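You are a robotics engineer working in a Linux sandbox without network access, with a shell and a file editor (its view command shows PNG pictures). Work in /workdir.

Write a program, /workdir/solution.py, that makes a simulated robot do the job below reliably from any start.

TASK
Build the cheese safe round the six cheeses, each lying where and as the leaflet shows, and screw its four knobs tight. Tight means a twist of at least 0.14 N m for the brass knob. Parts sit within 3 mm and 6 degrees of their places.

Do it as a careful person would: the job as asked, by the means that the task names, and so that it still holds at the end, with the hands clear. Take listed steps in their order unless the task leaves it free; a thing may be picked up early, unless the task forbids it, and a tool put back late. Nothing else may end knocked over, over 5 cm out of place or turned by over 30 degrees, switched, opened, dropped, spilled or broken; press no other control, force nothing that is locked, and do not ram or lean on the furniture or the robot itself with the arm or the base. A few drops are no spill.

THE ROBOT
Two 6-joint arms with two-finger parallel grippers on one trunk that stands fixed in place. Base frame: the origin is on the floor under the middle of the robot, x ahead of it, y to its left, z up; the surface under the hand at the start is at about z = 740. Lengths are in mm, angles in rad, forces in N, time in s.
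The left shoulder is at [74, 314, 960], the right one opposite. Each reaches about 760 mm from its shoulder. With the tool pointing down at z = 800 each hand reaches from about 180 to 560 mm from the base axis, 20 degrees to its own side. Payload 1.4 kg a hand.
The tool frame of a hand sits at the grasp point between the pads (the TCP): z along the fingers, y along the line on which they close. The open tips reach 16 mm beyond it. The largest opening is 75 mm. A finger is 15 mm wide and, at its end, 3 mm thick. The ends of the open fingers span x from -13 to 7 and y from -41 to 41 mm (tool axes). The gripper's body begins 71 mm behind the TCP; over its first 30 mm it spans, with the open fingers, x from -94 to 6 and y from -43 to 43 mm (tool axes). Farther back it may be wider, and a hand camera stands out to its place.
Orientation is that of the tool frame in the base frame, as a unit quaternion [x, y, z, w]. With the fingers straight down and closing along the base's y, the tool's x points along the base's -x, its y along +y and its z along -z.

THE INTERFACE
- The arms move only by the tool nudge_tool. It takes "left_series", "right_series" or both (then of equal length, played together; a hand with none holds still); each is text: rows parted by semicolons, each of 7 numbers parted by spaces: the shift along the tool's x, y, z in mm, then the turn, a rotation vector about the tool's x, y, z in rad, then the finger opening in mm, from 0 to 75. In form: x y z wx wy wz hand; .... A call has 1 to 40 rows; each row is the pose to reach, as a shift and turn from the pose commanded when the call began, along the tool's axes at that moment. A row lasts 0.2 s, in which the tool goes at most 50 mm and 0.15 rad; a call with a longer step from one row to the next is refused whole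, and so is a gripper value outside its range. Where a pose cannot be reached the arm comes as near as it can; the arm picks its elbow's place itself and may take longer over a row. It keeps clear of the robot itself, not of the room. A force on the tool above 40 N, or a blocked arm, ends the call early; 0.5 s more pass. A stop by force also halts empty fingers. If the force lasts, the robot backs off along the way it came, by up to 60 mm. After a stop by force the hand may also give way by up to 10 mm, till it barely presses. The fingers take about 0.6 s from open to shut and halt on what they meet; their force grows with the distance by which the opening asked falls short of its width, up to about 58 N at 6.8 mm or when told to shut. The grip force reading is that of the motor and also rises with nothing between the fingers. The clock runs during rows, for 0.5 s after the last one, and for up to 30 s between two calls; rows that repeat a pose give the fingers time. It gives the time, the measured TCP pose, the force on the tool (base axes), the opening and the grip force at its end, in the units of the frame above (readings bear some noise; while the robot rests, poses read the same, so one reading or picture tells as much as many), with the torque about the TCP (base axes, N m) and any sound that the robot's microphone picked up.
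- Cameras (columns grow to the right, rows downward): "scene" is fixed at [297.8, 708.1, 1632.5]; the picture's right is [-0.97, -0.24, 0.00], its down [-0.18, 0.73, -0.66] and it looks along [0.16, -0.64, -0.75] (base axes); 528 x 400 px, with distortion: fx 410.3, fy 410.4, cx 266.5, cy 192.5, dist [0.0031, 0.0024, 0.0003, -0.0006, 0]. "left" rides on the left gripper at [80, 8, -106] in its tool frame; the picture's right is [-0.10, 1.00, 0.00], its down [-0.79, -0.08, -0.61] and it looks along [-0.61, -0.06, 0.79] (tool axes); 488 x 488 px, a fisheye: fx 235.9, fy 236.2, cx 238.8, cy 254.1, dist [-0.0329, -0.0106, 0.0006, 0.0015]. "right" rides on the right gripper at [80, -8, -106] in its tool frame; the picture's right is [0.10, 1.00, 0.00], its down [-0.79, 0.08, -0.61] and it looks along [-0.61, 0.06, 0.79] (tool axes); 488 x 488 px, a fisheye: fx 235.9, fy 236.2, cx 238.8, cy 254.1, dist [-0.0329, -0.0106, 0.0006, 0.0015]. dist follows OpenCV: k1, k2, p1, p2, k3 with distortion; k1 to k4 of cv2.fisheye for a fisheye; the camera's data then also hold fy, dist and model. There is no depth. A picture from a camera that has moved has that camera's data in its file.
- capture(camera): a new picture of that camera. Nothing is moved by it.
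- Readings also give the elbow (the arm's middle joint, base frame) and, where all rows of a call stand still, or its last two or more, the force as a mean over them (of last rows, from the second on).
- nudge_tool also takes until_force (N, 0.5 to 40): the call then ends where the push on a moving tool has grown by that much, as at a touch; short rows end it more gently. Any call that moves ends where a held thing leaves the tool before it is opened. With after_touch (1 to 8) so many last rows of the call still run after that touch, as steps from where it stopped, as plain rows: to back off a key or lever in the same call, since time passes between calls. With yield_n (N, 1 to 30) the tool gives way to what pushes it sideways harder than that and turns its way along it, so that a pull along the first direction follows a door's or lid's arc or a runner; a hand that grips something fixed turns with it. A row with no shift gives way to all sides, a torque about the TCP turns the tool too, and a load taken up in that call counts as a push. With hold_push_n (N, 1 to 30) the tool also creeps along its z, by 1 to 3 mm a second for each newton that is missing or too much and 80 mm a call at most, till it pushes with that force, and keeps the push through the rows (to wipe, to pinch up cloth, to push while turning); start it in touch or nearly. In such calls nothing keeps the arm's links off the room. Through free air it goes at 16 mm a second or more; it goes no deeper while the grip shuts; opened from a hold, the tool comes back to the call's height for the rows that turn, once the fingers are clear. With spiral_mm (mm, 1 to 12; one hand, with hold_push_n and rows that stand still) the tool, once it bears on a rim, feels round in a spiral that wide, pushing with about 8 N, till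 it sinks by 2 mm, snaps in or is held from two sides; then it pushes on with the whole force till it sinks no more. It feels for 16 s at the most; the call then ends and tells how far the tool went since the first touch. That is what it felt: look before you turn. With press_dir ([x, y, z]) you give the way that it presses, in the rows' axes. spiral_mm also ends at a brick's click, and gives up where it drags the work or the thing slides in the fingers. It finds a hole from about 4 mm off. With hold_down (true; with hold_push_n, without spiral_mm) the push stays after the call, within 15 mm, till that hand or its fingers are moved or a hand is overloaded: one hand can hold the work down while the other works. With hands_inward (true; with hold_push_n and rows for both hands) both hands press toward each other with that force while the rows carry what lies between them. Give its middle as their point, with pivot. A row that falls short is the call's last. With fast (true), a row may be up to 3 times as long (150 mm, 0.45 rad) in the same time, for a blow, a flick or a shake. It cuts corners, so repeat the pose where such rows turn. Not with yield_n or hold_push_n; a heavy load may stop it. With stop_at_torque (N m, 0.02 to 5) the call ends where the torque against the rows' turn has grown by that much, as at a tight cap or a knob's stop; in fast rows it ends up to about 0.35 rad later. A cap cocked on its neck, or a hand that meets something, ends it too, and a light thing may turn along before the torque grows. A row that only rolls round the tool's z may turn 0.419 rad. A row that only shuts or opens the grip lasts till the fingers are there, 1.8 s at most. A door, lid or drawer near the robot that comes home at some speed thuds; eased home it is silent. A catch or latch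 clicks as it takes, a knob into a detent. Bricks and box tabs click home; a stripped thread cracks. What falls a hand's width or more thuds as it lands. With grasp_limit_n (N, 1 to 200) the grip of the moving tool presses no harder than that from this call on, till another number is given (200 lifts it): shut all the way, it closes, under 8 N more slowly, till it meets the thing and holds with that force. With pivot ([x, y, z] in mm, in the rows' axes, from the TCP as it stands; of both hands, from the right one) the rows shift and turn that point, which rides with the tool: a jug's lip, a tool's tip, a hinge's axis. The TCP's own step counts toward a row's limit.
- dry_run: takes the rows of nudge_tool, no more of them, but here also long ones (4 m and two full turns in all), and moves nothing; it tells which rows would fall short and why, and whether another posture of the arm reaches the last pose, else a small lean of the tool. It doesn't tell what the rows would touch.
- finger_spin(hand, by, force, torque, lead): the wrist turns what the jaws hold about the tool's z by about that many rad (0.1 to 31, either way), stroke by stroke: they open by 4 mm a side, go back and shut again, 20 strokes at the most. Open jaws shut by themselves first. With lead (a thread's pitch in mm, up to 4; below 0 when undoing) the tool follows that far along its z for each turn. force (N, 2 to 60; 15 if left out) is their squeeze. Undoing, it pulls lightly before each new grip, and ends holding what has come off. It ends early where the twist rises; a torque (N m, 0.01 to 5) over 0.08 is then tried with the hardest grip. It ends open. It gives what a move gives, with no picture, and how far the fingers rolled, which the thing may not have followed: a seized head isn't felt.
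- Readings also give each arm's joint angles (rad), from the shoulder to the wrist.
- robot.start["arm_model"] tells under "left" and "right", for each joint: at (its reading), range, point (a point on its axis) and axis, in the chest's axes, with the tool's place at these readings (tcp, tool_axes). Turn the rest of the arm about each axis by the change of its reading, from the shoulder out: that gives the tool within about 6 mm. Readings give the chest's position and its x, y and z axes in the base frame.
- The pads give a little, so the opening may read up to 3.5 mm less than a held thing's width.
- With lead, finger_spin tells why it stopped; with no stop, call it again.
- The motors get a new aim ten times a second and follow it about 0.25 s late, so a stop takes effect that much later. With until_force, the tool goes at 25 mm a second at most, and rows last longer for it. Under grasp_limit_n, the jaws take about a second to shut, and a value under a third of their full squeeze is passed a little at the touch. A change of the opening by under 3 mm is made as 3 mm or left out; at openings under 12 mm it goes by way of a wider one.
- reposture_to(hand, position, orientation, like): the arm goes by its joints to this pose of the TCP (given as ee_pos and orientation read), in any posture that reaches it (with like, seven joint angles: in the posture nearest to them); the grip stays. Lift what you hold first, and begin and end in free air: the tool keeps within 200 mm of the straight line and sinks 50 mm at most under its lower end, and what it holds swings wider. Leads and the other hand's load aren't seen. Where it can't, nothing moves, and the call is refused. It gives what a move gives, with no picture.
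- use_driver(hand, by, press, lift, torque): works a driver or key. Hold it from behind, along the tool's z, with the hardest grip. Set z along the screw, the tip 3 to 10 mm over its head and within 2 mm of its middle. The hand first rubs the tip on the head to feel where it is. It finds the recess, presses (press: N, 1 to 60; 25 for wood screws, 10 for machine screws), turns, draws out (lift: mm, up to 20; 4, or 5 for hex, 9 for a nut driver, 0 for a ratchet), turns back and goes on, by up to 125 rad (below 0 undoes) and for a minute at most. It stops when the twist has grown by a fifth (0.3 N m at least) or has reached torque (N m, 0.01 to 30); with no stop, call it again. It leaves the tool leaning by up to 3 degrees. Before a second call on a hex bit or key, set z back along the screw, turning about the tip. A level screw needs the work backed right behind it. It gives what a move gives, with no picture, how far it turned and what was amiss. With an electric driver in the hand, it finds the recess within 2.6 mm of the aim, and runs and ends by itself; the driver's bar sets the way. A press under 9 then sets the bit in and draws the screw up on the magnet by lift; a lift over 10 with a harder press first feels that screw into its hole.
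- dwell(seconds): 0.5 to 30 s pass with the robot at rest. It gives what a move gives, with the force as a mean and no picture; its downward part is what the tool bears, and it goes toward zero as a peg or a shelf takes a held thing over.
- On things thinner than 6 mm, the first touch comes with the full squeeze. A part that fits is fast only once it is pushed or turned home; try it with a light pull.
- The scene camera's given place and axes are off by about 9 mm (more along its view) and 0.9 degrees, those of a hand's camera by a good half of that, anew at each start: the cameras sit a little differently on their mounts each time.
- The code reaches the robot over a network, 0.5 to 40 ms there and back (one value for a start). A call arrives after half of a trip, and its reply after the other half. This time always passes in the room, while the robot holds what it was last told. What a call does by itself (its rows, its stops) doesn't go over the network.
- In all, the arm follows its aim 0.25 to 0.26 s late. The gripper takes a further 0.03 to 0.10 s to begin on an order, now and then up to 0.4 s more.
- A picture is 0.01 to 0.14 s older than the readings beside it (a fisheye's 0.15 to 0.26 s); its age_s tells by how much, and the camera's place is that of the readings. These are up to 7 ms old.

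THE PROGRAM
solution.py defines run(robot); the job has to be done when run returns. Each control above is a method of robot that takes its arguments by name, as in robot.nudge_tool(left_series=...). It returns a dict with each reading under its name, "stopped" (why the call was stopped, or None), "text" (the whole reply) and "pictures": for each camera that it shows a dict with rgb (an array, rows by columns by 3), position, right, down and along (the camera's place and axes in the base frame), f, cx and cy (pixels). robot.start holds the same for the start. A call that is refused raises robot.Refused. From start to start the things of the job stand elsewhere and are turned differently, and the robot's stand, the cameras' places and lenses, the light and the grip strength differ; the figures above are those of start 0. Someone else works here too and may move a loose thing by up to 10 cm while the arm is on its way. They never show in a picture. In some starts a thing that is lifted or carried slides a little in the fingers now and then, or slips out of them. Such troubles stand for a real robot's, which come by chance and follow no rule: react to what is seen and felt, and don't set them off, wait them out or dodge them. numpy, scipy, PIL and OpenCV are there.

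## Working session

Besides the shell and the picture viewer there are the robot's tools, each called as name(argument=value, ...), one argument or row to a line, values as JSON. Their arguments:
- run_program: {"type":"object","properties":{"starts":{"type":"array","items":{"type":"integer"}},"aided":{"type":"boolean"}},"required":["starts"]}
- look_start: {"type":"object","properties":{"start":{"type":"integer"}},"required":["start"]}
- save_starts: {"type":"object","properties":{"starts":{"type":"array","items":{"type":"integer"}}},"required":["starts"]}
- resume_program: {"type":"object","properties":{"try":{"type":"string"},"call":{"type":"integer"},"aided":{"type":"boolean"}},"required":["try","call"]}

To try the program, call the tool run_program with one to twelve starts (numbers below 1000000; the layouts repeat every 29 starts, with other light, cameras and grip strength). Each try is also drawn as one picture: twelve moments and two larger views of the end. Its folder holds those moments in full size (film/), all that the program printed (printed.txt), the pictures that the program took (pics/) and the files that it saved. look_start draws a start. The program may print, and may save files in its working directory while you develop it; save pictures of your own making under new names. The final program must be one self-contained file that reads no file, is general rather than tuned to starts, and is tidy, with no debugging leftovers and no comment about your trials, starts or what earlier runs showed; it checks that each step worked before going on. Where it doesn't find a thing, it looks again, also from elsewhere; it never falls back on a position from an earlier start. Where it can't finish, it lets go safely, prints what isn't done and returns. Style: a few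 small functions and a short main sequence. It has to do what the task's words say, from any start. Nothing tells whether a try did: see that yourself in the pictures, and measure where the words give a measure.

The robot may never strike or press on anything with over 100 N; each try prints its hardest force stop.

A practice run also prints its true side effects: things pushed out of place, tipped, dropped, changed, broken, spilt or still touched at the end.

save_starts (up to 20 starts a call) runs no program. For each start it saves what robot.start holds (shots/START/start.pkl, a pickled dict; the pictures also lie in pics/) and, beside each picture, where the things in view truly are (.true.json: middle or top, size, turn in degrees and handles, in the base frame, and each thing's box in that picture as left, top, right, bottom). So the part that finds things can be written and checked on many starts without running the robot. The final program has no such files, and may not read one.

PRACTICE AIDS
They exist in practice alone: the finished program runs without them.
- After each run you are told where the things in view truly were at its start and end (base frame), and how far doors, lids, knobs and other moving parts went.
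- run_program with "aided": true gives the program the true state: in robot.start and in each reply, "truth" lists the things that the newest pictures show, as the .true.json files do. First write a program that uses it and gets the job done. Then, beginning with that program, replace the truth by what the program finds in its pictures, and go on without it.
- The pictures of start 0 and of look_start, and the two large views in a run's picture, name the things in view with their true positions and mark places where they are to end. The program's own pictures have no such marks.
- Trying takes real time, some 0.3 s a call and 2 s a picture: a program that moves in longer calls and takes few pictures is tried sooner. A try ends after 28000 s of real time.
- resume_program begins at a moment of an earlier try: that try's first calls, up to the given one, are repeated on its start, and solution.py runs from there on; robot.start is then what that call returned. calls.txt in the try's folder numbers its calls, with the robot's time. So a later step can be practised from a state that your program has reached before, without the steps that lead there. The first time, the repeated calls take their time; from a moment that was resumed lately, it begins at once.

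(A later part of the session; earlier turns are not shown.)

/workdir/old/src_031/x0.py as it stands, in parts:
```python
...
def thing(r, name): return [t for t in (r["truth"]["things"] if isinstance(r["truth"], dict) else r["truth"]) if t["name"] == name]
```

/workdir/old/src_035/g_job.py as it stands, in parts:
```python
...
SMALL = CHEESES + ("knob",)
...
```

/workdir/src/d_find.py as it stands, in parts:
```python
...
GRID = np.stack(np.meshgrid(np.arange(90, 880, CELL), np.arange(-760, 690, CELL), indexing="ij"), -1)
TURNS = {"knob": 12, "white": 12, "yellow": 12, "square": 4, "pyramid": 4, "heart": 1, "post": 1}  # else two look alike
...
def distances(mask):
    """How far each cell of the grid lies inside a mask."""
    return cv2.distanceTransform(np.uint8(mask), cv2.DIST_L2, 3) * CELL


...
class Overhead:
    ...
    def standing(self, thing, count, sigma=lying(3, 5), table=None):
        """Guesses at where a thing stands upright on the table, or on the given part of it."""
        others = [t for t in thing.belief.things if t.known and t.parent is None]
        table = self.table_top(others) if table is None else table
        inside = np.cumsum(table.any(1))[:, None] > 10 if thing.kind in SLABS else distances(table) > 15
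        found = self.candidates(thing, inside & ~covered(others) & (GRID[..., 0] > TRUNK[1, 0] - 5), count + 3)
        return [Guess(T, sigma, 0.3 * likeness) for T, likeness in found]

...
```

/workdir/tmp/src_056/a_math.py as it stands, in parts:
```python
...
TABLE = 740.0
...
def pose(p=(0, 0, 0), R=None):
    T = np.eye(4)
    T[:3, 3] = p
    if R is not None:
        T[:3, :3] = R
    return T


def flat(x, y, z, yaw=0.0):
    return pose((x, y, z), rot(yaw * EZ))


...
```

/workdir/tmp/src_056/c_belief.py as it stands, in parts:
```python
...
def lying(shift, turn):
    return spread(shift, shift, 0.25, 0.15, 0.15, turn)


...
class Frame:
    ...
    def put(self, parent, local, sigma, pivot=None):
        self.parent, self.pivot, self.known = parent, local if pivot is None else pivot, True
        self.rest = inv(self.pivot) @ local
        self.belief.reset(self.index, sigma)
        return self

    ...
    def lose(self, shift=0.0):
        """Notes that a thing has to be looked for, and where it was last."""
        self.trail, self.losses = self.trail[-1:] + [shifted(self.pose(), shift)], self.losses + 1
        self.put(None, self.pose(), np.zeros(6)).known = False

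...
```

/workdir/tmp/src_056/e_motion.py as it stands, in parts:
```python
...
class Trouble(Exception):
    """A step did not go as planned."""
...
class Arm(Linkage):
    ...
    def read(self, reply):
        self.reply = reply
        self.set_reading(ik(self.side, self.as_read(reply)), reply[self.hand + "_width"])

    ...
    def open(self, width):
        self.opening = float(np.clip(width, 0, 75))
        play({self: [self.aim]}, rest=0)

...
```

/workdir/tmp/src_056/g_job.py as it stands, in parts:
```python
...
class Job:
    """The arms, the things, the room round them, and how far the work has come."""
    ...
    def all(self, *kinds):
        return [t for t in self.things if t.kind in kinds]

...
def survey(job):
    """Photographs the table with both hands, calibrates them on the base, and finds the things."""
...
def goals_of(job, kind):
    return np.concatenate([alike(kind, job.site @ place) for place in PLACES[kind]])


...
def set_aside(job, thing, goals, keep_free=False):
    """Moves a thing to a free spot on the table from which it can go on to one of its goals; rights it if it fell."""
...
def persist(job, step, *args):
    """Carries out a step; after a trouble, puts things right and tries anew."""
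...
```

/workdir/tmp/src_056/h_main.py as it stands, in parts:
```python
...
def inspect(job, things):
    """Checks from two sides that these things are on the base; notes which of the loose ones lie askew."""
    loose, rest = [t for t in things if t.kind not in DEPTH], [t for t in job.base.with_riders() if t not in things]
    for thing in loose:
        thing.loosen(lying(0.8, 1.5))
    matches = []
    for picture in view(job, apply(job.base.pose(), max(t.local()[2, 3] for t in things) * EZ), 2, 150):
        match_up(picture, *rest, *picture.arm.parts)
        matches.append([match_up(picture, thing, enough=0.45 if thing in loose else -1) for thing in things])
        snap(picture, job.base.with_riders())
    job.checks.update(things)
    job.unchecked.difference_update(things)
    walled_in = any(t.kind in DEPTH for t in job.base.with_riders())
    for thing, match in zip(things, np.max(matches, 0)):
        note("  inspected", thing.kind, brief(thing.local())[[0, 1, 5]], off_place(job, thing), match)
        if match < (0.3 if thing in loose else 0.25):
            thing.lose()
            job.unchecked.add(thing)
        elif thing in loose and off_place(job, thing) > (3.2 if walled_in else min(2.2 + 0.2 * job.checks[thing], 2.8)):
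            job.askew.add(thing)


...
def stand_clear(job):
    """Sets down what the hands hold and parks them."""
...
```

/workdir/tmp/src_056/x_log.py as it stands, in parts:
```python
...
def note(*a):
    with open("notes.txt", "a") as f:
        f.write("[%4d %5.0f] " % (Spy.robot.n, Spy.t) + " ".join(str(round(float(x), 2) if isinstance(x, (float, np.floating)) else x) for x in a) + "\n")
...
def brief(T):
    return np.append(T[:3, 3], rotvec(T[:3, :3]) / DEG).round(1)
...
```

```bash
cd /workdir && sed -n 560,633p src/h_main.py && grep -n "def lose" -A16 src/c_belief.py && cat tmp/resurvey.py && cat go.sh build.sh && cat src/x8.py
```

```text
            print("A knob is tight: it bears %.2f N m." % torque)
            job.tight.add(knob)
            knob.put(job.base, flat(*knob.local()[:2, 3], seat[2, 3] - THREAD), PLAY["knob"])
            return arm.line(retreat(arm, arm.pose(), 35))
    knob.lose()
    raise Trouble("a knob doesn't come tight")


# ---------------------------------------------------------------- the job

def advance(job):
    """Takes the next step of the leaflet, once the earlier ones are checked; tells whether all are done."""
    kind = next((kind for kind in PLACES if left_to_do(job, kind)[0]), None)
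    built = [t for t in job.all(*PLACES) if t.parent is job.base and job.roof.parent is not job.base]
    open_to_view = [t for t in built if LAYER[t.kind] or job.shelf not in built]
    on_top = [t for t in built if LAYER[kind] < LAYER[t.kind] < LAYER["post"]]
    if any(LAYER[t.kind] < LAYER[kind] or off_place(job, t) > 3 for t in job.unchecked.intersection(open_to_view)):
        inspect(job, [t for t in open_to_view if t in job.unchecked or t.kind in (LIFT if kind == "roof" else CHEESES)])
    elif on_top:
        set_aside(job, on_top[-1], goals_of(job, on_top[-1].kind))
    elif kind:
        checkpoint(job, kind + "#")
        install(job, kind)
    elif slack := [t for t in job.all("knob") if t not in job.tight]:
        checkpoint(job, "screw#")
        screw(job, min(slack, key=lambda t: t.losses))
    return len(job.tight) == 4


def bring_base(job):
    job.rack_home = persist(job, lambda job: job.rack.pose())
    for gain in (4, 8, 8, 8, 12, 12, 20, 20):
        if persist(job, pull_base, gain):
            return


def build(job):
    for _ in range(64):
        if persist(job, advance):
            return
    raise Hopeless("some part won't sit in its place")


def tidy_up(job):
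    """Puts the panels' rack back if it had to be moved far."""
    if persist(job, turn_rack):
        persist(job, turn_rack)


def stand_clear(job):
    """Sets down what the hands hold and parks them."""
    for arm in job.arms * 3:
        try:
            draw_back(job, arm)
            if arm.held:
                put_down(job, arm)
            job.park(arm)
        except (Trouble, arm.robot.Refused) as trouble:
            report(job, trouble)


def run(robot):
    job = Job(robot)
    try:
        survey(job)
        bring_base(job)
        build(job)
        tidy_up(job)
        print("The safe is built and its knobs are tight.")
    except (Hopeless, Trouble, robot.Refused) as trouble:
        parts = [t.kind for kind in PLACES for t in left_to_do(job, kind)[0]]
        print("Not done: %s. Parts not in place: %s. Knobs not tight: %d." % (trouble, parts, 4 - len(job.tight)))
    if job.table is not None:
        stand_clear(job)
60:    def lose(self, shift=0.0):
61-        """Notes that a thing has to be looked for, and where it was last."""
62-        self.trail, self.losses = self.trail[-1:] + [shifted(self.pose(), shift)], self.losses + 1
63-        self.put(None, self.pose(), np.zeros(6)).known = False
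64-
65-    def local(self):
66-        return self.pivot @ twist(self.belief.mean[self.index]) @ self.rest
67-
68-    def pose(self):
69-        return self.local() if self.parent is None else self.parent.pose() @ self.local()
70-
71-    def middle(self):
72-        return apply(self.pose(), self.shape.middle)
73-
74-    def top(self):
75-        return apply(self.pose(), self.shape.cloud)[:, 2].max()
76-
"""repeat the survey of an uninstrumented run from its pictures"""
import sys; sys.path.insert(0,'/workdir')
from rp import *
import dev,types
def resurvey(run,s):
    robot=types.SimpleNamespace(start=start(s)); job=Job(robot)
    F=sorted(glob.glob(rdir(run,s)+'/pics/*.json'),key=lambda f:int(os.path.basename(f).split('_')[0]))[3:15]
    def sweep(arm,T): arm.set_reading(ik(arm.side,T),75.)
    def overview(arm):
        for f in F:
            if arm.hand in os.path.basename(f): yield take(arm,study2.load(f))
        sweep(arm,parking(arm))
    dev.sweep,dev.overview=sweep,overview
    survey(job); return job
if __name__=='__main__':
    job=resurvey(int(sys.argv[1]),int(sys.argv[2]))
    for a in job.arms: a.robot=None
    Spy.robot=types.SimpleNamespace(n=0); os.chdir('tmp'); checkpoint(job,'re'+sys.argv[2]); os.chdir('..')
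    for t in job.all(*SMALL): print(t.kind,brief(t.pose())[[0,1,5]],round(taking_cost(job,t),1))
    cv2.imwrite('tmp/m.png',np.hstack([plan_view(job),plan_view(ck(56,'survey',205))]))
#!/bin/bash
# usage: go.sh experiment [run checkpoint [start]]
cd /workdir; ./build.sh $1 >/dev/null
if [ -n "$2" ]; then d=$(ls -d runs/$(printf %03d $2)_start${4:-*}); echo "{\"load\": \"/workdir/$d/ck_$3.pkl\"}" > tmp/conf.json; echo $d $(grep "CHECKPOINT $3\$" $d/notes.txt); else echo '{}' > tmp/conf.json; fi
#!/bin/bash
# usage: build.sh [experiment file]
cd /workdir
if [ -n "$1" ]; then cat src/[a-h]_*.py src/x_log.py src/$1.py > solution.py; else cat src/[a-h]_*.py > solution.py; fi
python -c "import ast;ast.parse(open('solution.py').read())"; wc -l solution.py
def experiment(robot, job):
    stage = json.load(open("/workdir/tmp/conf.json")).get("load", "ck_none.pkl").split("ck_")[-1][:-4]
    if job is None:
        job = Job(robot); survey(job); checkpoint(job, "survey")
    for arm in job.arms:
        arm.robot = robot; arm.reply = robot.start if stage != "none" else arm.reply
    try:
        if stage in ("none", "survey", "cleared"):
            bring_base(job); checkpoint(job, "based")
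        build(job)
        checkpoint(job, "built"); persist(job, turn_rack) and persist(job, turn_rack)
        note("ALL DONE")
    except Hopeless as trouble:
        note("NOT DONE", trouble); checkpoint(job, "failed")
    stand_clear(job)
    for t in job.things:
        if t.parent is job.base: note("final", t.kind, brief(t.local()))
plain_go, carried = Job.go, []
def go(job, arm, T):
    if arm.held and arm.held.kind == "knob" and arm.held not in carried and job.roof.parent is job.base and T[2, 3] > 880:
        carried.append(arm.held)
        if len(carried) in (2, 4):
            path = route(arm, T, job.terrain())
            k = np.random.default_rng(Spy.robot.n).integers(8, 41)
            arm.follow(path[:k + 1]); note("EXP DROP", k, arm.pose()[:3, 3])
            arm.open(34); arm.grip(42)
            raise Trouble("the held thing left the tool")
    plain_go(job, arm, T)
Job.go = go
```

```bash
cd /workdir && export OMP_NUM_THREADS=1 && cp -r src tmp/src_058 && sed -n 1,30p src/d_find.py && sed -n 245,321p src/d_find.py && grep -n "SHOULDER\|^SIDE\|^TRUNK\|^GRID" src/[a-h]_*.py | head
```

```text
# ---------------------------------------------------------------- finding things

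CELL = 3.0
GRID = np.stack(np.meshgrid(np.arange(90, 880, CELL), np.arange(-760, 690, CELL), indexing="ij"), -1)
TURNS = {"knob": 12, "white": 12, "yellow": 12, "square": 4, "pyramid": 4, "heart": 1, "post": 1}  # else two look alike
NEAR_TURNS = {"post": 4, "post rack": 2, "panel rack": 2}  # so many turns look nearly alike
FALLS = {  # how a thing can lie other than upright: tipped by so many degrees, after a turn by so many
    "knob": [(90, 0), (135, 0), (180, 0)], "white": [(90, 0)], "yellow": [(90, 0)], "square": [(90, 0)],
    "pyramid": [(113, 0), (180, 0)], "heart": [(90, 45), (90, 270)], "log": [(k * 180 / 7, 0) for k in range(2, 8)],
    "post": [(30, 0), (60, 0), (90, 0)]}
Guess = namedtuple("Guess", "pose sigma bonus")
Offer = namedtuple("Offer", "worth match kind guess pose")


def cells(P):
    """The cells of the grid under some points."""
    index = np.int32((P[..., :2] - GRID[0, 0]) / CELL + 0.5).clip(0, np.array(GRID.shape[:2]) - 1)
    return index[..., 0], index[..., 1]


def covered(things, T=None):
    """The cells under some things, or under one in another pose."""
    mask = np.zeros(GRID.shape[:2], np.uint8)
    for thing in things:
        corners = np.column_stack(cells(apply(thing.pose() if T is None else T, thing.shape.box))[::-1])
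        cv2.fillConvexPoly(mask, cv2.convexHull(np.int32(corners)), 1)
    return mask > 0

    notched[np.linalg.norm(P[:, 1], axis=1).argmax()] = 0.5  # the stud hides the far side
    return np.argmax(notched + np.roll(notched, -1))


def bore_sign(picture, knob):
    """1 if a picture shows a knob's dark bore in what is believed to be its foot, -1 if in its head, else 0."""
    T = inv(picture.recall().arm.camera.pose()) @ knob.pose()
    sign, height = (1, 0) if T[:3, 2] @ T[:3, 3] > 0 else (-1, knob.shape.high[2])  # the end that faces the camera
    rings = np.vstack([(0, 0), disc(5.5, n=8), disc(8.5, n=8)]) + np.mgrid[-3:4, -3:4].T.reshape(-1, 1, 2)
    red = picture.colours(picture.project(apply(T, np.insert(rings, 2, height, 2))))[..., 0]
    return sign * np.any(red[:, 1:9].min(1) - red[:, 0] > 0.4 * np.percentile(red[:, 1:], 75, 1) + 4)


def try_pose(thing, guess, pictures):
    """Fits a thing from a guessed pose in the pictures that show it best, and tells how well it matched."""
    T, group, worth = guess.pose, thing.with_riders(), []
    thing.put(None, T, guess.sigma, flat(*apply(T, thing.shape.middle)[:2], T[2, 3], yaw_of(T)))
    for picture in pictures:
        far = np.linalg.norm(picture.recall().arm.camera.pose()[:3, 3] - T[:3, 3])
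        worth.append(edges_in_view(picture, group) / far ** 2)
    best = [pictures[i] for i in np.argsort(worth)[::-1][:3 if pictures[5:] else 5] if worth[i] > 0]
    effort = (12, 12) if guess.sigma[0] > 10 else (7, 5)
    return overall([score for picture in best for score in fit(picture.recall(), group, *effort).values()])


def buried(thing):
    """The share of a thing that would lie inside others."""
    P = apply(thing.pose(), thing.shape.points - 3 * (thing.shape.left + thing.shape.right))[::4]
    others = [t for t in thing.belief.things if t.known and not t.rides_on(thing)]
    return np.mean(np.any([t.shape.distance(apply(inv(t.pose()), P)) < 0 for t in others] + [P[:, 2] < TABLE - 4], 0))


def offers_for(thing, guesses, pictures):
    """How well each guess turns out, the best first; the belief stays as it was."""
    belief, offers = thing.belief, []
    for guess in guesses:
        saved = belief.mean.copy(), belief.cov.copy()
        match = try_pose(thing, guess, pictures) * (buried(thing) < 0.45)
        bore = np.mean([bore_sign(picture, thing) for picture in pictures]) if thing.kind == "knob" else 0
        offers.append(Offer(match * (1 + 0.4 * bore) + guess.bonus, match, thing.kind, guess, thing.pose()))
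        (belief.mean, belief.cov), thing.known = saved, False
    return sorted(offers, key=lambda offer: -offer.worth)


def improved(thing, offers, pictures):
    """Tries the best offers again, turned and shifted, for things that look nearly the same then."""
    def variants(offers, asides):
        return [o.guess._replace(pose=o.pose @ flat(*aside, 0, 2 * np.pi * k / n))
                for o in offers for aside in asides for k in range(n)]
    n = NEAR_TURNS.get(thing.kind, 0)
    for step in range(5 * bool(n and offers)):
        before = offers[0]
        guesses = variants(offers[:1], disc(14, n=6)) if step > 1 else variants(offers[:4 - 2 * step], [(0, 0)])
        offers = sorted(offers + offers_for(thing, guesses, pictures), key=lambda offer: -offer.worth)
        if step and offers[0].match > 0.7 or step > 1 and offers[0].worth < before.worth + 0.02:
            break
    return offers


def find(things, pictures, least, guesser=Overhead.standing, **options):
    """Looks for things in some pictures; the best matches claim their places first."""
    for thing in things:
        thing.known = False
    if not things or not pictures:
        return
    overhead, offers = Overhead(pictures), []
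    for kind in dict.fromkeys(t.kind for t in things):
        thing, *more = [t for t in things if t.kind == kind]
        guesses = guesser(overhead, thing, 1 + len(more), **options)
        offers += improved(thing, offers_for(thing, guesses, pictures), pictures)
    for offer in sorted(offers, key=lambda offer: -offer.worth):
        thing = next((t for t in things if t.kind == offer.kind and not t.known), None)
        rivals = [t.middle() for t in things[0].belief.things if t.known and (t in things or t.kind == offer.kind)]
        middle = apply(offer.pose, SHAPES[offer.kind].middle)
        if thing and offer.match > least and all(np.linalg.norm(p - middle) > 19 for p in rivals):
            try_pose(thing, offer.guess, pictures)
    note("  offers", [(o.kind, round(o.match, 2), o.pose[:3, 3].round(), round(np.arccos(o.pose[2, 2] * .99999) / DEG), round(yaw_of(o.pose) / DEG)) for o in sorted(offers, key=lambda o: -o[0])[:5] if len(things) < 4])
src/a_math.py:87:SIDE = {"left": 1.0, "right": -1.0}
src/d_find.py:6:GRID = np.stack(np.meshgrid(np.arange(90, 880, CELL), np.arange(-760, 690, CELL), indexing="ij"), -1)
src/f_plan.py:154:TRUNK = np.array([(0, 0, 829), (163, 432, 38)])  # the middle and half size of the robot's beam over the table
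```

```bash
cd /workdir && sed -n 512,532p src/g_job.py && grep -n "def install" -A45 src/h_main.py && grep -n "def make_room" -A32 src/h_main.py src/g_job.py | cut -c1-170
```

```text
        note("  over", brief(inv(goal()) @ thing.pose()))
        arm.nudge(-3.8 * EZ, step=2)
        drift = (thing.pose() - goal())[:3, 3] * (1, 1, 0)
        note("  down", brief(inv(goal()) @ thing.pose()), "lag", arm.lag(), "tool", brief(inv(goal()) @ arm.pose()))
        if not parent or np.linalg.norm(drift) < allowed:
            break
        arm.nudge(3.8 * EZ)
    T = inv(goal()) @ thing.pose()
    release(arm, parent, local @ flat(*T[:2, 3], 0, yaw_of(T)), lying(1.2, 2))


def set_aside(job, thing, goals, keep_free=False):
    """Moves a thing to a free spot on the table from which it can go on to one of its goals; rights it if it fell."""
    stops, cost = stopovers(job, thing, goals, keep_free)
    if thing.tilt() > UPRIGHT and thing.kind not in PANELS:
        most = thing.tilt() + (0.1 if thing.kind in SMALL else 0.8)
        stops, cost = tipped(thing, stops, cost, [tipping_axis(thing.pose())], most)
    move, rolled = plan_move(job, thing, stops, cost, 30), thing.kind == "knob" and thing.tilt() > UPRIGHT
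    arm = pick(job, move, thing)
    return put_down(job, arm) if rolled else lay(job, arm, None, move.goal)

437:def install(job, kind):
438-    """Brings one more thing of a kind to its place; by way of the table, if no grasp suits both ends."""
439-    thing, place, move = next_move(job, kind)
440-    if thing.parent is job.rack and turn_rack(job, thing):
441-        recover(job)
442-        move = move._replace(arm=None)
443-    if move.arm is None:
444-        make_room(job, thing)
445-        move = plan_move(job, thing, alike(kind, job.base.pose() @ place))
446-    for detours in range(2):
447-        if move.cost > (DETOUR + 3 if thing.parent is not job.base and not detours else 40):
448-            set_aside(job, thing, alike(kind, job.base.pose() @ place))
449-            move = plan_move(job, thing, alike(kind, job.base.pose() @ place))
450-    arm = pick(job, move, thing)
451-    local = min(alike(kind, place), key=lambda T: gap(job.base.pose() @ T, move.goal)[1])
452-    local = between(local, on_support(job, kind, local), 0.5)
453-    job.unchecked.add(thing)
454-    for attempt in range(2):
455-        try:
456-            return plug(job, arm, local) if kind in DEPTH else lay(job, arm, job.base, local)
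457-        except Trouble as trouble:
458-            note("trouble", trouble)
459-            draw_back(job, arm)
460-            if attempt or job.missing():
461-                raise
462-            report(job, trouble)
463-
464-
465-def inspect(job, things):
466-    """Checks from two sides that these things are on the base; notes which of the loose ones lie askew."""
467-    loose, rest = [t for t in things if t.kind not in DEPTH], [t for t in job.base.with_riders() if t not in things]
468-    for thing in loose:
469-        thing.loosen(lying(0.8, 1.5))
470-    matches = []
471-    for picture in view(job, apply(job.base.pose(), max(t.local()[2, 3] for t in things) * EZ), 2, 150):
472-        match_up(picture, *rest, *picture.arm.parts)
473-        matches.append([match_up(picture, thing, enough=0.45 if thing in loose else -1) for thing in things])
474-        snap(picture, job.base.with_riders())
475-    job.checks.update(things)
476-    job.unchecked.difference_update(things)
477-    walled_in = any(t.kind in DEPTH for t in job.base.with_riders())
478-    for thing, match in zip(things, np.max(matches, 0)):
479-        note("  inspected", thing.kind, brief(thing.local())[[0, 1, 5]], off_place(job, thing), match)
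480-        if match < (0.3 if thing in loose else 0.25):
481-            thing.lose()
482-            job.unchecked.add(thing)
src/h_main.py:164:def make_room(job, thing):
src/h_main.py-165-    """Sets neighbours of a thing aside, if they leave the hands no way to it."""
src/h_main.py-166-    def far(other):
src/h_main.py-167-        return other.shape.distance(apply(inv(other.pose()), thing.pose()[None, :3, 3]))[0]
src/h_main.py-168-    loose = [t for t in job.all(*PLACES) if t.parent is not job.base or t.kind in CHEESES and can_take(job, t)]
src/h_main.py-169-    loose = [t for t in loose if not (thing.kind in PANELS and t.kind in PANELS) or can_take(job, t)]
src/h_main.py-170-    near = sorted((t for t in loose if t is not thing), key=far)[:5]
src/h_main.py-171-    around = np.linalg.norm(GRID - thing.pose()[:2, 3], axis=2) < 200
src/h_main.py-172-    for blockers in itertools.chain(*(itertools.combinations(near, n) for n in range(5))):
src/h_main.py-173-        if can_take(job, thing, *blockers):
src/h_main.py-174-            for other in sorted(blockers, key=lambda t: t.pose()[0, 3]):
src/h_main.py-175-                if other.parent is job.rack:
src/h_main.py-176-                    turn_rack(job, other)
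src/h_main.py-177-                set_aside(job, other, goals_of(job, other.kind), around)
src/h_main.py-178-            return
src/h_main.py-179-
src/h_main.py-180-
src/h_main.py-181-def clear_away(job, thing, lane, way):
src/h_main.py-182-    if thing.parent is None and (covered([thing]) & way).any():
src/h_main.py-183-        make_room(job, thing)
src/h_main.py-184-        set_aside(job, thing, goals_of(job, thing.kind), lane)
src/h_main.py-185-
src/h_main.py-186-
src/h_main.py-187-def keep_in_reach(job, thing):
src/h_main.py-188-    """Sets a small thing aside if the safe would stand in the hands' way to it."""
src/h_main.py-189-    now, later = (taking_cost(job, thing, job.base, *job.all(*SMALL), built=built) for built in (False, True))
src/h_main.py-190-    if later > now + 5:
src/h_main.py-191-        make_room(job, thing)
src/h_main.py-192-        lane = np.any([covered([job.base], between(job.base.pose(), job.site, t)) for t in (0, 0.5, 1)], 0)
src/h_main.py-193-        set_aside(job, thing, goals_of(job, thing.kind), distances(~lane) < 40)
src/h_main.py-194-
src/h_main.py-195-
src/h_main.py-196-def clear_and_slide(job, thing, small, walls, *goals):
```

```bash
cd /workdir && export OMP_NUM_THREADS=1 && python - <<'E'
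import re
def sub(f,a,b):
    s=open(f).read(); assert s.count(a)==1,(f,a,s.count(a)); open(f,'w').write(s.replace(a,b))
sub('src/d_find.py','''indexing="ij"), -1)
TURNS''','''indexing="ij"), -1)
IN_REACH = np.hypot(GRID[..., 0] - 70, np.abs(GRID[..., 1]) - 310) < 735
TURNS''')
sub('src/d_find.py','''else distances(table) > 15
''','''else distances(table) > 15
        inside = inside & (IN_REACH | (thing.kind not in SMALL))
''')
sub('src/g_job.py','''    if move.arm is None:
        raise Trouble("the %s is out of reach" % thing.kind)
''','''    if move.arm is None:
        if thing.parent is None and not thing.losses:  # something else may have been taken for it
            thing.lose()
        raise Trouble("the %s is out of reach" % thing.kind)
''')
sub('src/h_main.py','min(2.2 + 0.2 * job.checks[thing], 2.8)','min(2.0 + 0.2 * job.checks[thing], 2.8)')
E
cat > src/x9.py <<'E'
def experiment(robot, job):
    job = Job(robot); survey(job)
    log = job.all("log")[0]
    note("EXP log found at", brief(log.pose()))
    log.put(None, flat(851, 383, TABLE), lying(1, 1))
    try:
        persist(job, lambda job: set_aside(job, log, goals_of(job, "log")))
        note("ALL DONE", brief(log.pose()))
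    except Hopeless as trouble:
        note("NOT DONE", trouble)
    stand_clear(job)
E
./go.sh x9
```

```text
(no output)
```

run_program(
  starts=[1017],
  aided=true,
)

```text
start 1017: the program ran to its end; ended at 370 s after 114 calls; force stops 0; side effects: none; picture: runs/060_start1017/film.png
truly, at the start (base frame, mm): marble base middle [487.0, -132.0, 752.0], turned -86.0 degrees; grooved post middle [359.0, 326.0, 820.0], turned 80.0 degrees; grooved post middle [351.0, 277.0, 820.0], turned 80.0 degrees; grooved post middle [342.0, 228.0, 820.0], turned 80.0 degrees; grooved post middle [333.0, 179.0, 820.0], turned 80.0 degrees; short gauze panel middle [456.0, 126.0, 800.0], turned -73.0 degrees; short gauze panel middle [492.0, 137.0, 800.0], turned -73.0 degrees; long gauze panel middle [529.0, 148.0, 800.0], turned -73.0 degrees; long gauze panel middle [565.0, 159.0, 800.0], turned -73.0 degrees; slatted shelf middle [302.0, -459.0, 768.0], turned -94.0 degrees; wooden roof middle [490.0, -430.0, 758.0], turned -88.0 degrees; round white cheese middle [309.0, 16.0, 757.0], turned -102.0 degrees; pyramid cheese middle [335.0, -152.0, 759.0], turned -4.0 degrees; round yellow cheese middle [291.0, -65.0, 753.0], turned 67.0 degrees; heart cheese middle [336.0, -297.0, 752.0], turned 168.0 degrees; log cheese middle [241.0, 391.0, 754.0], turned -128.0 degrees
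truly, at the end (base frame, mm): marble base middle [487.0, -132.0, 752.0], turned -86.0 degrees; grooved post middle [359.0, 326.0, 820.0], turned 80.0 degrees; grooved post middle [351.0, 277.0, 820.0], turned 80.0 degrees; grooved post middle [342.0, 228.0, 820.0], turned 80.0 degrees; grooved post middle [333.0, 179.0, 820.0], turned 80.0 degrees; short gauze panel middle [456.0, 126.0, 800.0], turned -73.0 degrees; short gauze panel middle [492.0, 137.0, 800.0], turned -73.0 degrees; long gauze panel middle [529.0, 148.0, 800.0], turned -73.0 degrees; long gauze panel middle [565.0, 159.0, 800.0], turned -73.0 degrees; slatted shelf middle [302.0, -459.0, 768.0], turned -94.0 degrees; wooden roof middle [490.0, -430.0, 758.0], turned -88.0 degrees; round white cheese middle [309.0, 16.0, 757.0], turned -102.0 degrees; pyramid cheese middle [335.0, -152.0, 759.0], turned -4.0 degrees; round yellow cheese middle [291.0, -65.0, 753.0], turned 67.0 degrees; heart cheese middle [336.0, -297.0, 752.0], turned 168.0 degrees; log cheese middle [241.0, -109.0, 754.0], turned -150.0 degrees
```

```bash
cd /workdir && export OMP_NUM_THREADS=1 && grep -E "EXP|SEARCH|TROUBLE|DONE|MISSING|PICK|offers" runs/060_start1017/notes.txt | cut -c1-220 | head -40; python strip.py solution.py check; cp solution.py tmp/final_060.py; diff tmp/final_058.py solution.py
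```

```text
[  27    49]   offers [('base', np.float64(0.81), array([ 486., -134.,  740.]), 0, 92), ('base', np.float64(0.82), array([ 486., -135.,  740.]), 0, 91), ('base', np.float64(0.81), array([ 485., -135.,  740.]), 0, 92), ('
[  27    49]   offers [('base', np.float64(0.72), array([ 479., -135.,  740.]), 0, 92), ('base', np.float64(0.72), array([ 479., -134.,  740.]), 0, 92), ('base', np.float64(0.72), array([ 478., -135.,  740.]), 0, 92), ('
[  27    49]   offers [('roof', np.float64(0.77), array([ 488., -431.,  740.]), 0, 92), ('shelf', np.float64(0.75), array([ 300., -460.,  740.]), 0, 86), ('shelf', np.float64(0.51), array([ 300., -476.,  740.]), 0, 86), 
[  27    49]   offers [('post rack', np.float64(0.73), array([343., 253., 740.]), 0, 80), ('post rack', np.float64(0.73), array([343., 252., 740.]), 0, 80), ('post rack', np.float64(0.73), array([343., 252., 740.]), 0, 8
[  27    49]   offers [('panel rack', np.float64(0.77), array([508., 144., 740.]), 0, -73), ('panel rack', np.float64(0.77), array([509., 144., 740.]), 0, -73), ('panel rack', np.float64(0.76), array([509., 143., 740.]),
[  27    49]   offers []
[  27    49] MISSING []
[  27    49] EXP log found at [235.3 392.7 739.9  -0.    0.   53.1]
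[  27    49] TROUBLE the log is out of reach
[  31    86]   offers [('log', np.float64(0.4), array([866., 384., 740.]), 0, 167), ('log', np.float64(0.41), array([865., 382., 740.]), 0, -5), ('log', np.float64(0.41), array([865., 382., 740.]), 0, -5), ('log', np.flo
[  31    86] SEARCH log [851. 383. 740.]  [865.9 384.3 740.    0.    0.  167.3] 0.03
[  31    86] SEARCH log [866. 384. 754.] close
[  35    99]   offers [('log', np.float64(0.44), array([851., 383., 737.]), 4, 0), ('log', np.float64(0.34), array([835., 309., 740.]), 0, 152), ('log', np.float64(0.37), array([867., 373., 740.]), 0, -1), ('log', np.flo
[  35    99] SEARCH log [680. 400. 740.]  [851.4 382.6 737.4  -3.8   0.2  -0.5] 3.79
[  35    99] SEARCH log [851. 384. 752.] close
[  39   111]   offers [('log', np.float64(0.39), array([ 636., -123.,  740.]), 0, 3), ('log', np.float64(0.48), array([759., -92., 748.]), 51, 5), ('log', np.float64(0.35), array([849., 382., 739.]), 2, -3), ('log', np.f
[  39   111] SEARCH log [680. 150. 740.]  [ 635.9 -122.7  740.1    0.     0.     3.2] 0.02
[  50   140]   offers [('log', np.float64(0.35), array([852., 386., 740.]), 6, -4), ('log', np.float64(0.38), array([860., 382., 740.]), 0, 9), ('log', np.float64(0.37), array([856., 372., 740.]), 0, 8), ('log', np.float
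[  50   140] SEARCH log [ 636. -123.  754.] close
[  55   161]   offers [('log', np.float64(0.53), array([853., 380., 743.]), 9, -2), ('log', np.float64(0.54), array([865., 374., 740.]), 0, 0), ('log', np.float64(0.53), array([867., 386., 740.]), 0, -6), ('log', np.floa
[  55   161] SEARCH log [460. 400. 740.]  [853.3 380.3 743.3   0.1   9.4  -2.5] 9.42
[  55   161] SEARCH log [856. 380. 758.] close
[  59   179]   offers [('log', np.float64(0.29), array([ 555., -103.,  764.]), 0, 3), ('log', np.float64(0.36), array([ 557., -114.,  793.]), 180, 178), ('log', np.float64(0.34), array([ 543., -106.,  772.]), 51, 2), ('l
[  59   179] SEARCH log [460. 150. 740.]  [ 557.1 -113.7  792.9   -3.8 -179.9   -0.1] 179.96
[  70   218]   offers [('log', np.float64(0.07), array([ 485., -133.,  820.]), 1, 93), ('log', np.float64(0.07), array([ 559., -111.,  795.]), 179, -178), ('log', np.float64(0.09), array([843., 384., 740.]), 0, 3), ('log
[  70   218] SEARCH log [ 557. -114.  778.] close
[  74   229]   offers [('log', np.float64(0.23), array([849., 383., 738.]), 1, 1), ('log', np.float64(0.2), array([844., 391., 740.]), 0, 2), ('log', np.float64(0.19), array([846., 385., 740.]), 0, -1), ('log', np.float6
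[  74   229] SEARCH log [ 680. -100.  740.] 
[  79   254]   offers [('log', np.float64(0.7), array([234., 392., 740.]), 0, 51), ('log', np.float64(0.74), array([243., 403., 758.]), 103, 53), ('log', np.float64(0.73), array([226., 382., 753.]), 77, 50), ('log', np.f
[  79   254] SEARCH log [240. 400. 740.]  [234.  392.2 739.9   0.   -0.   51.1] 0.03
[  93   315]   offers [('log', np.float64(0.72), array([234., 393., 740.]), 0, 52), ('log', np.float64(0.74), array([234., 392., 741.]), 1, 52), ('log', np.float64(0.78), array([228., 382., 753.]), 77, 53), ('log', np.fl
[  93   315] SEARCH log [234. 392. 754.] close [233.9 393.2 739.8  -0.   -0.   51.8] 0.06
[  93   315] PICK log 9.15 left tilt 9.78 w 32 [233.9 393.2] 0.0 -> [ 237. -109.  740.    0.    0.   30.] 0.26 9.78
[ 113   363] ALL DONE [ 237.1 -108.8  740.1   -0.    -0.    30. ]
2719 lines; 0 over 120
723a724
> IN_REACH = np.hypot(GRID[..., 0] - 70, np.abs(GRID[..., 1]) - 310) < 735
904a906
>         inside = inside & (IN_REACH | (thing.kind not in SMALL))
1878a1881,1882
>         if thing.parent is None and not thing.losses:  # something else may have been taken for it
>             thing.lose()
2569c2573
<         elif thing in loose and off_place(job, thing) > (3.2 if walled_in else min(2.2 + 0.2 * job.checks[thing], 2.8)):
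---
>         elif thing in loose and off_place(job, thing) > (3.2 if walled_in else min(2.0 + 0.2 * job.checks[thing], 2.8)):
```

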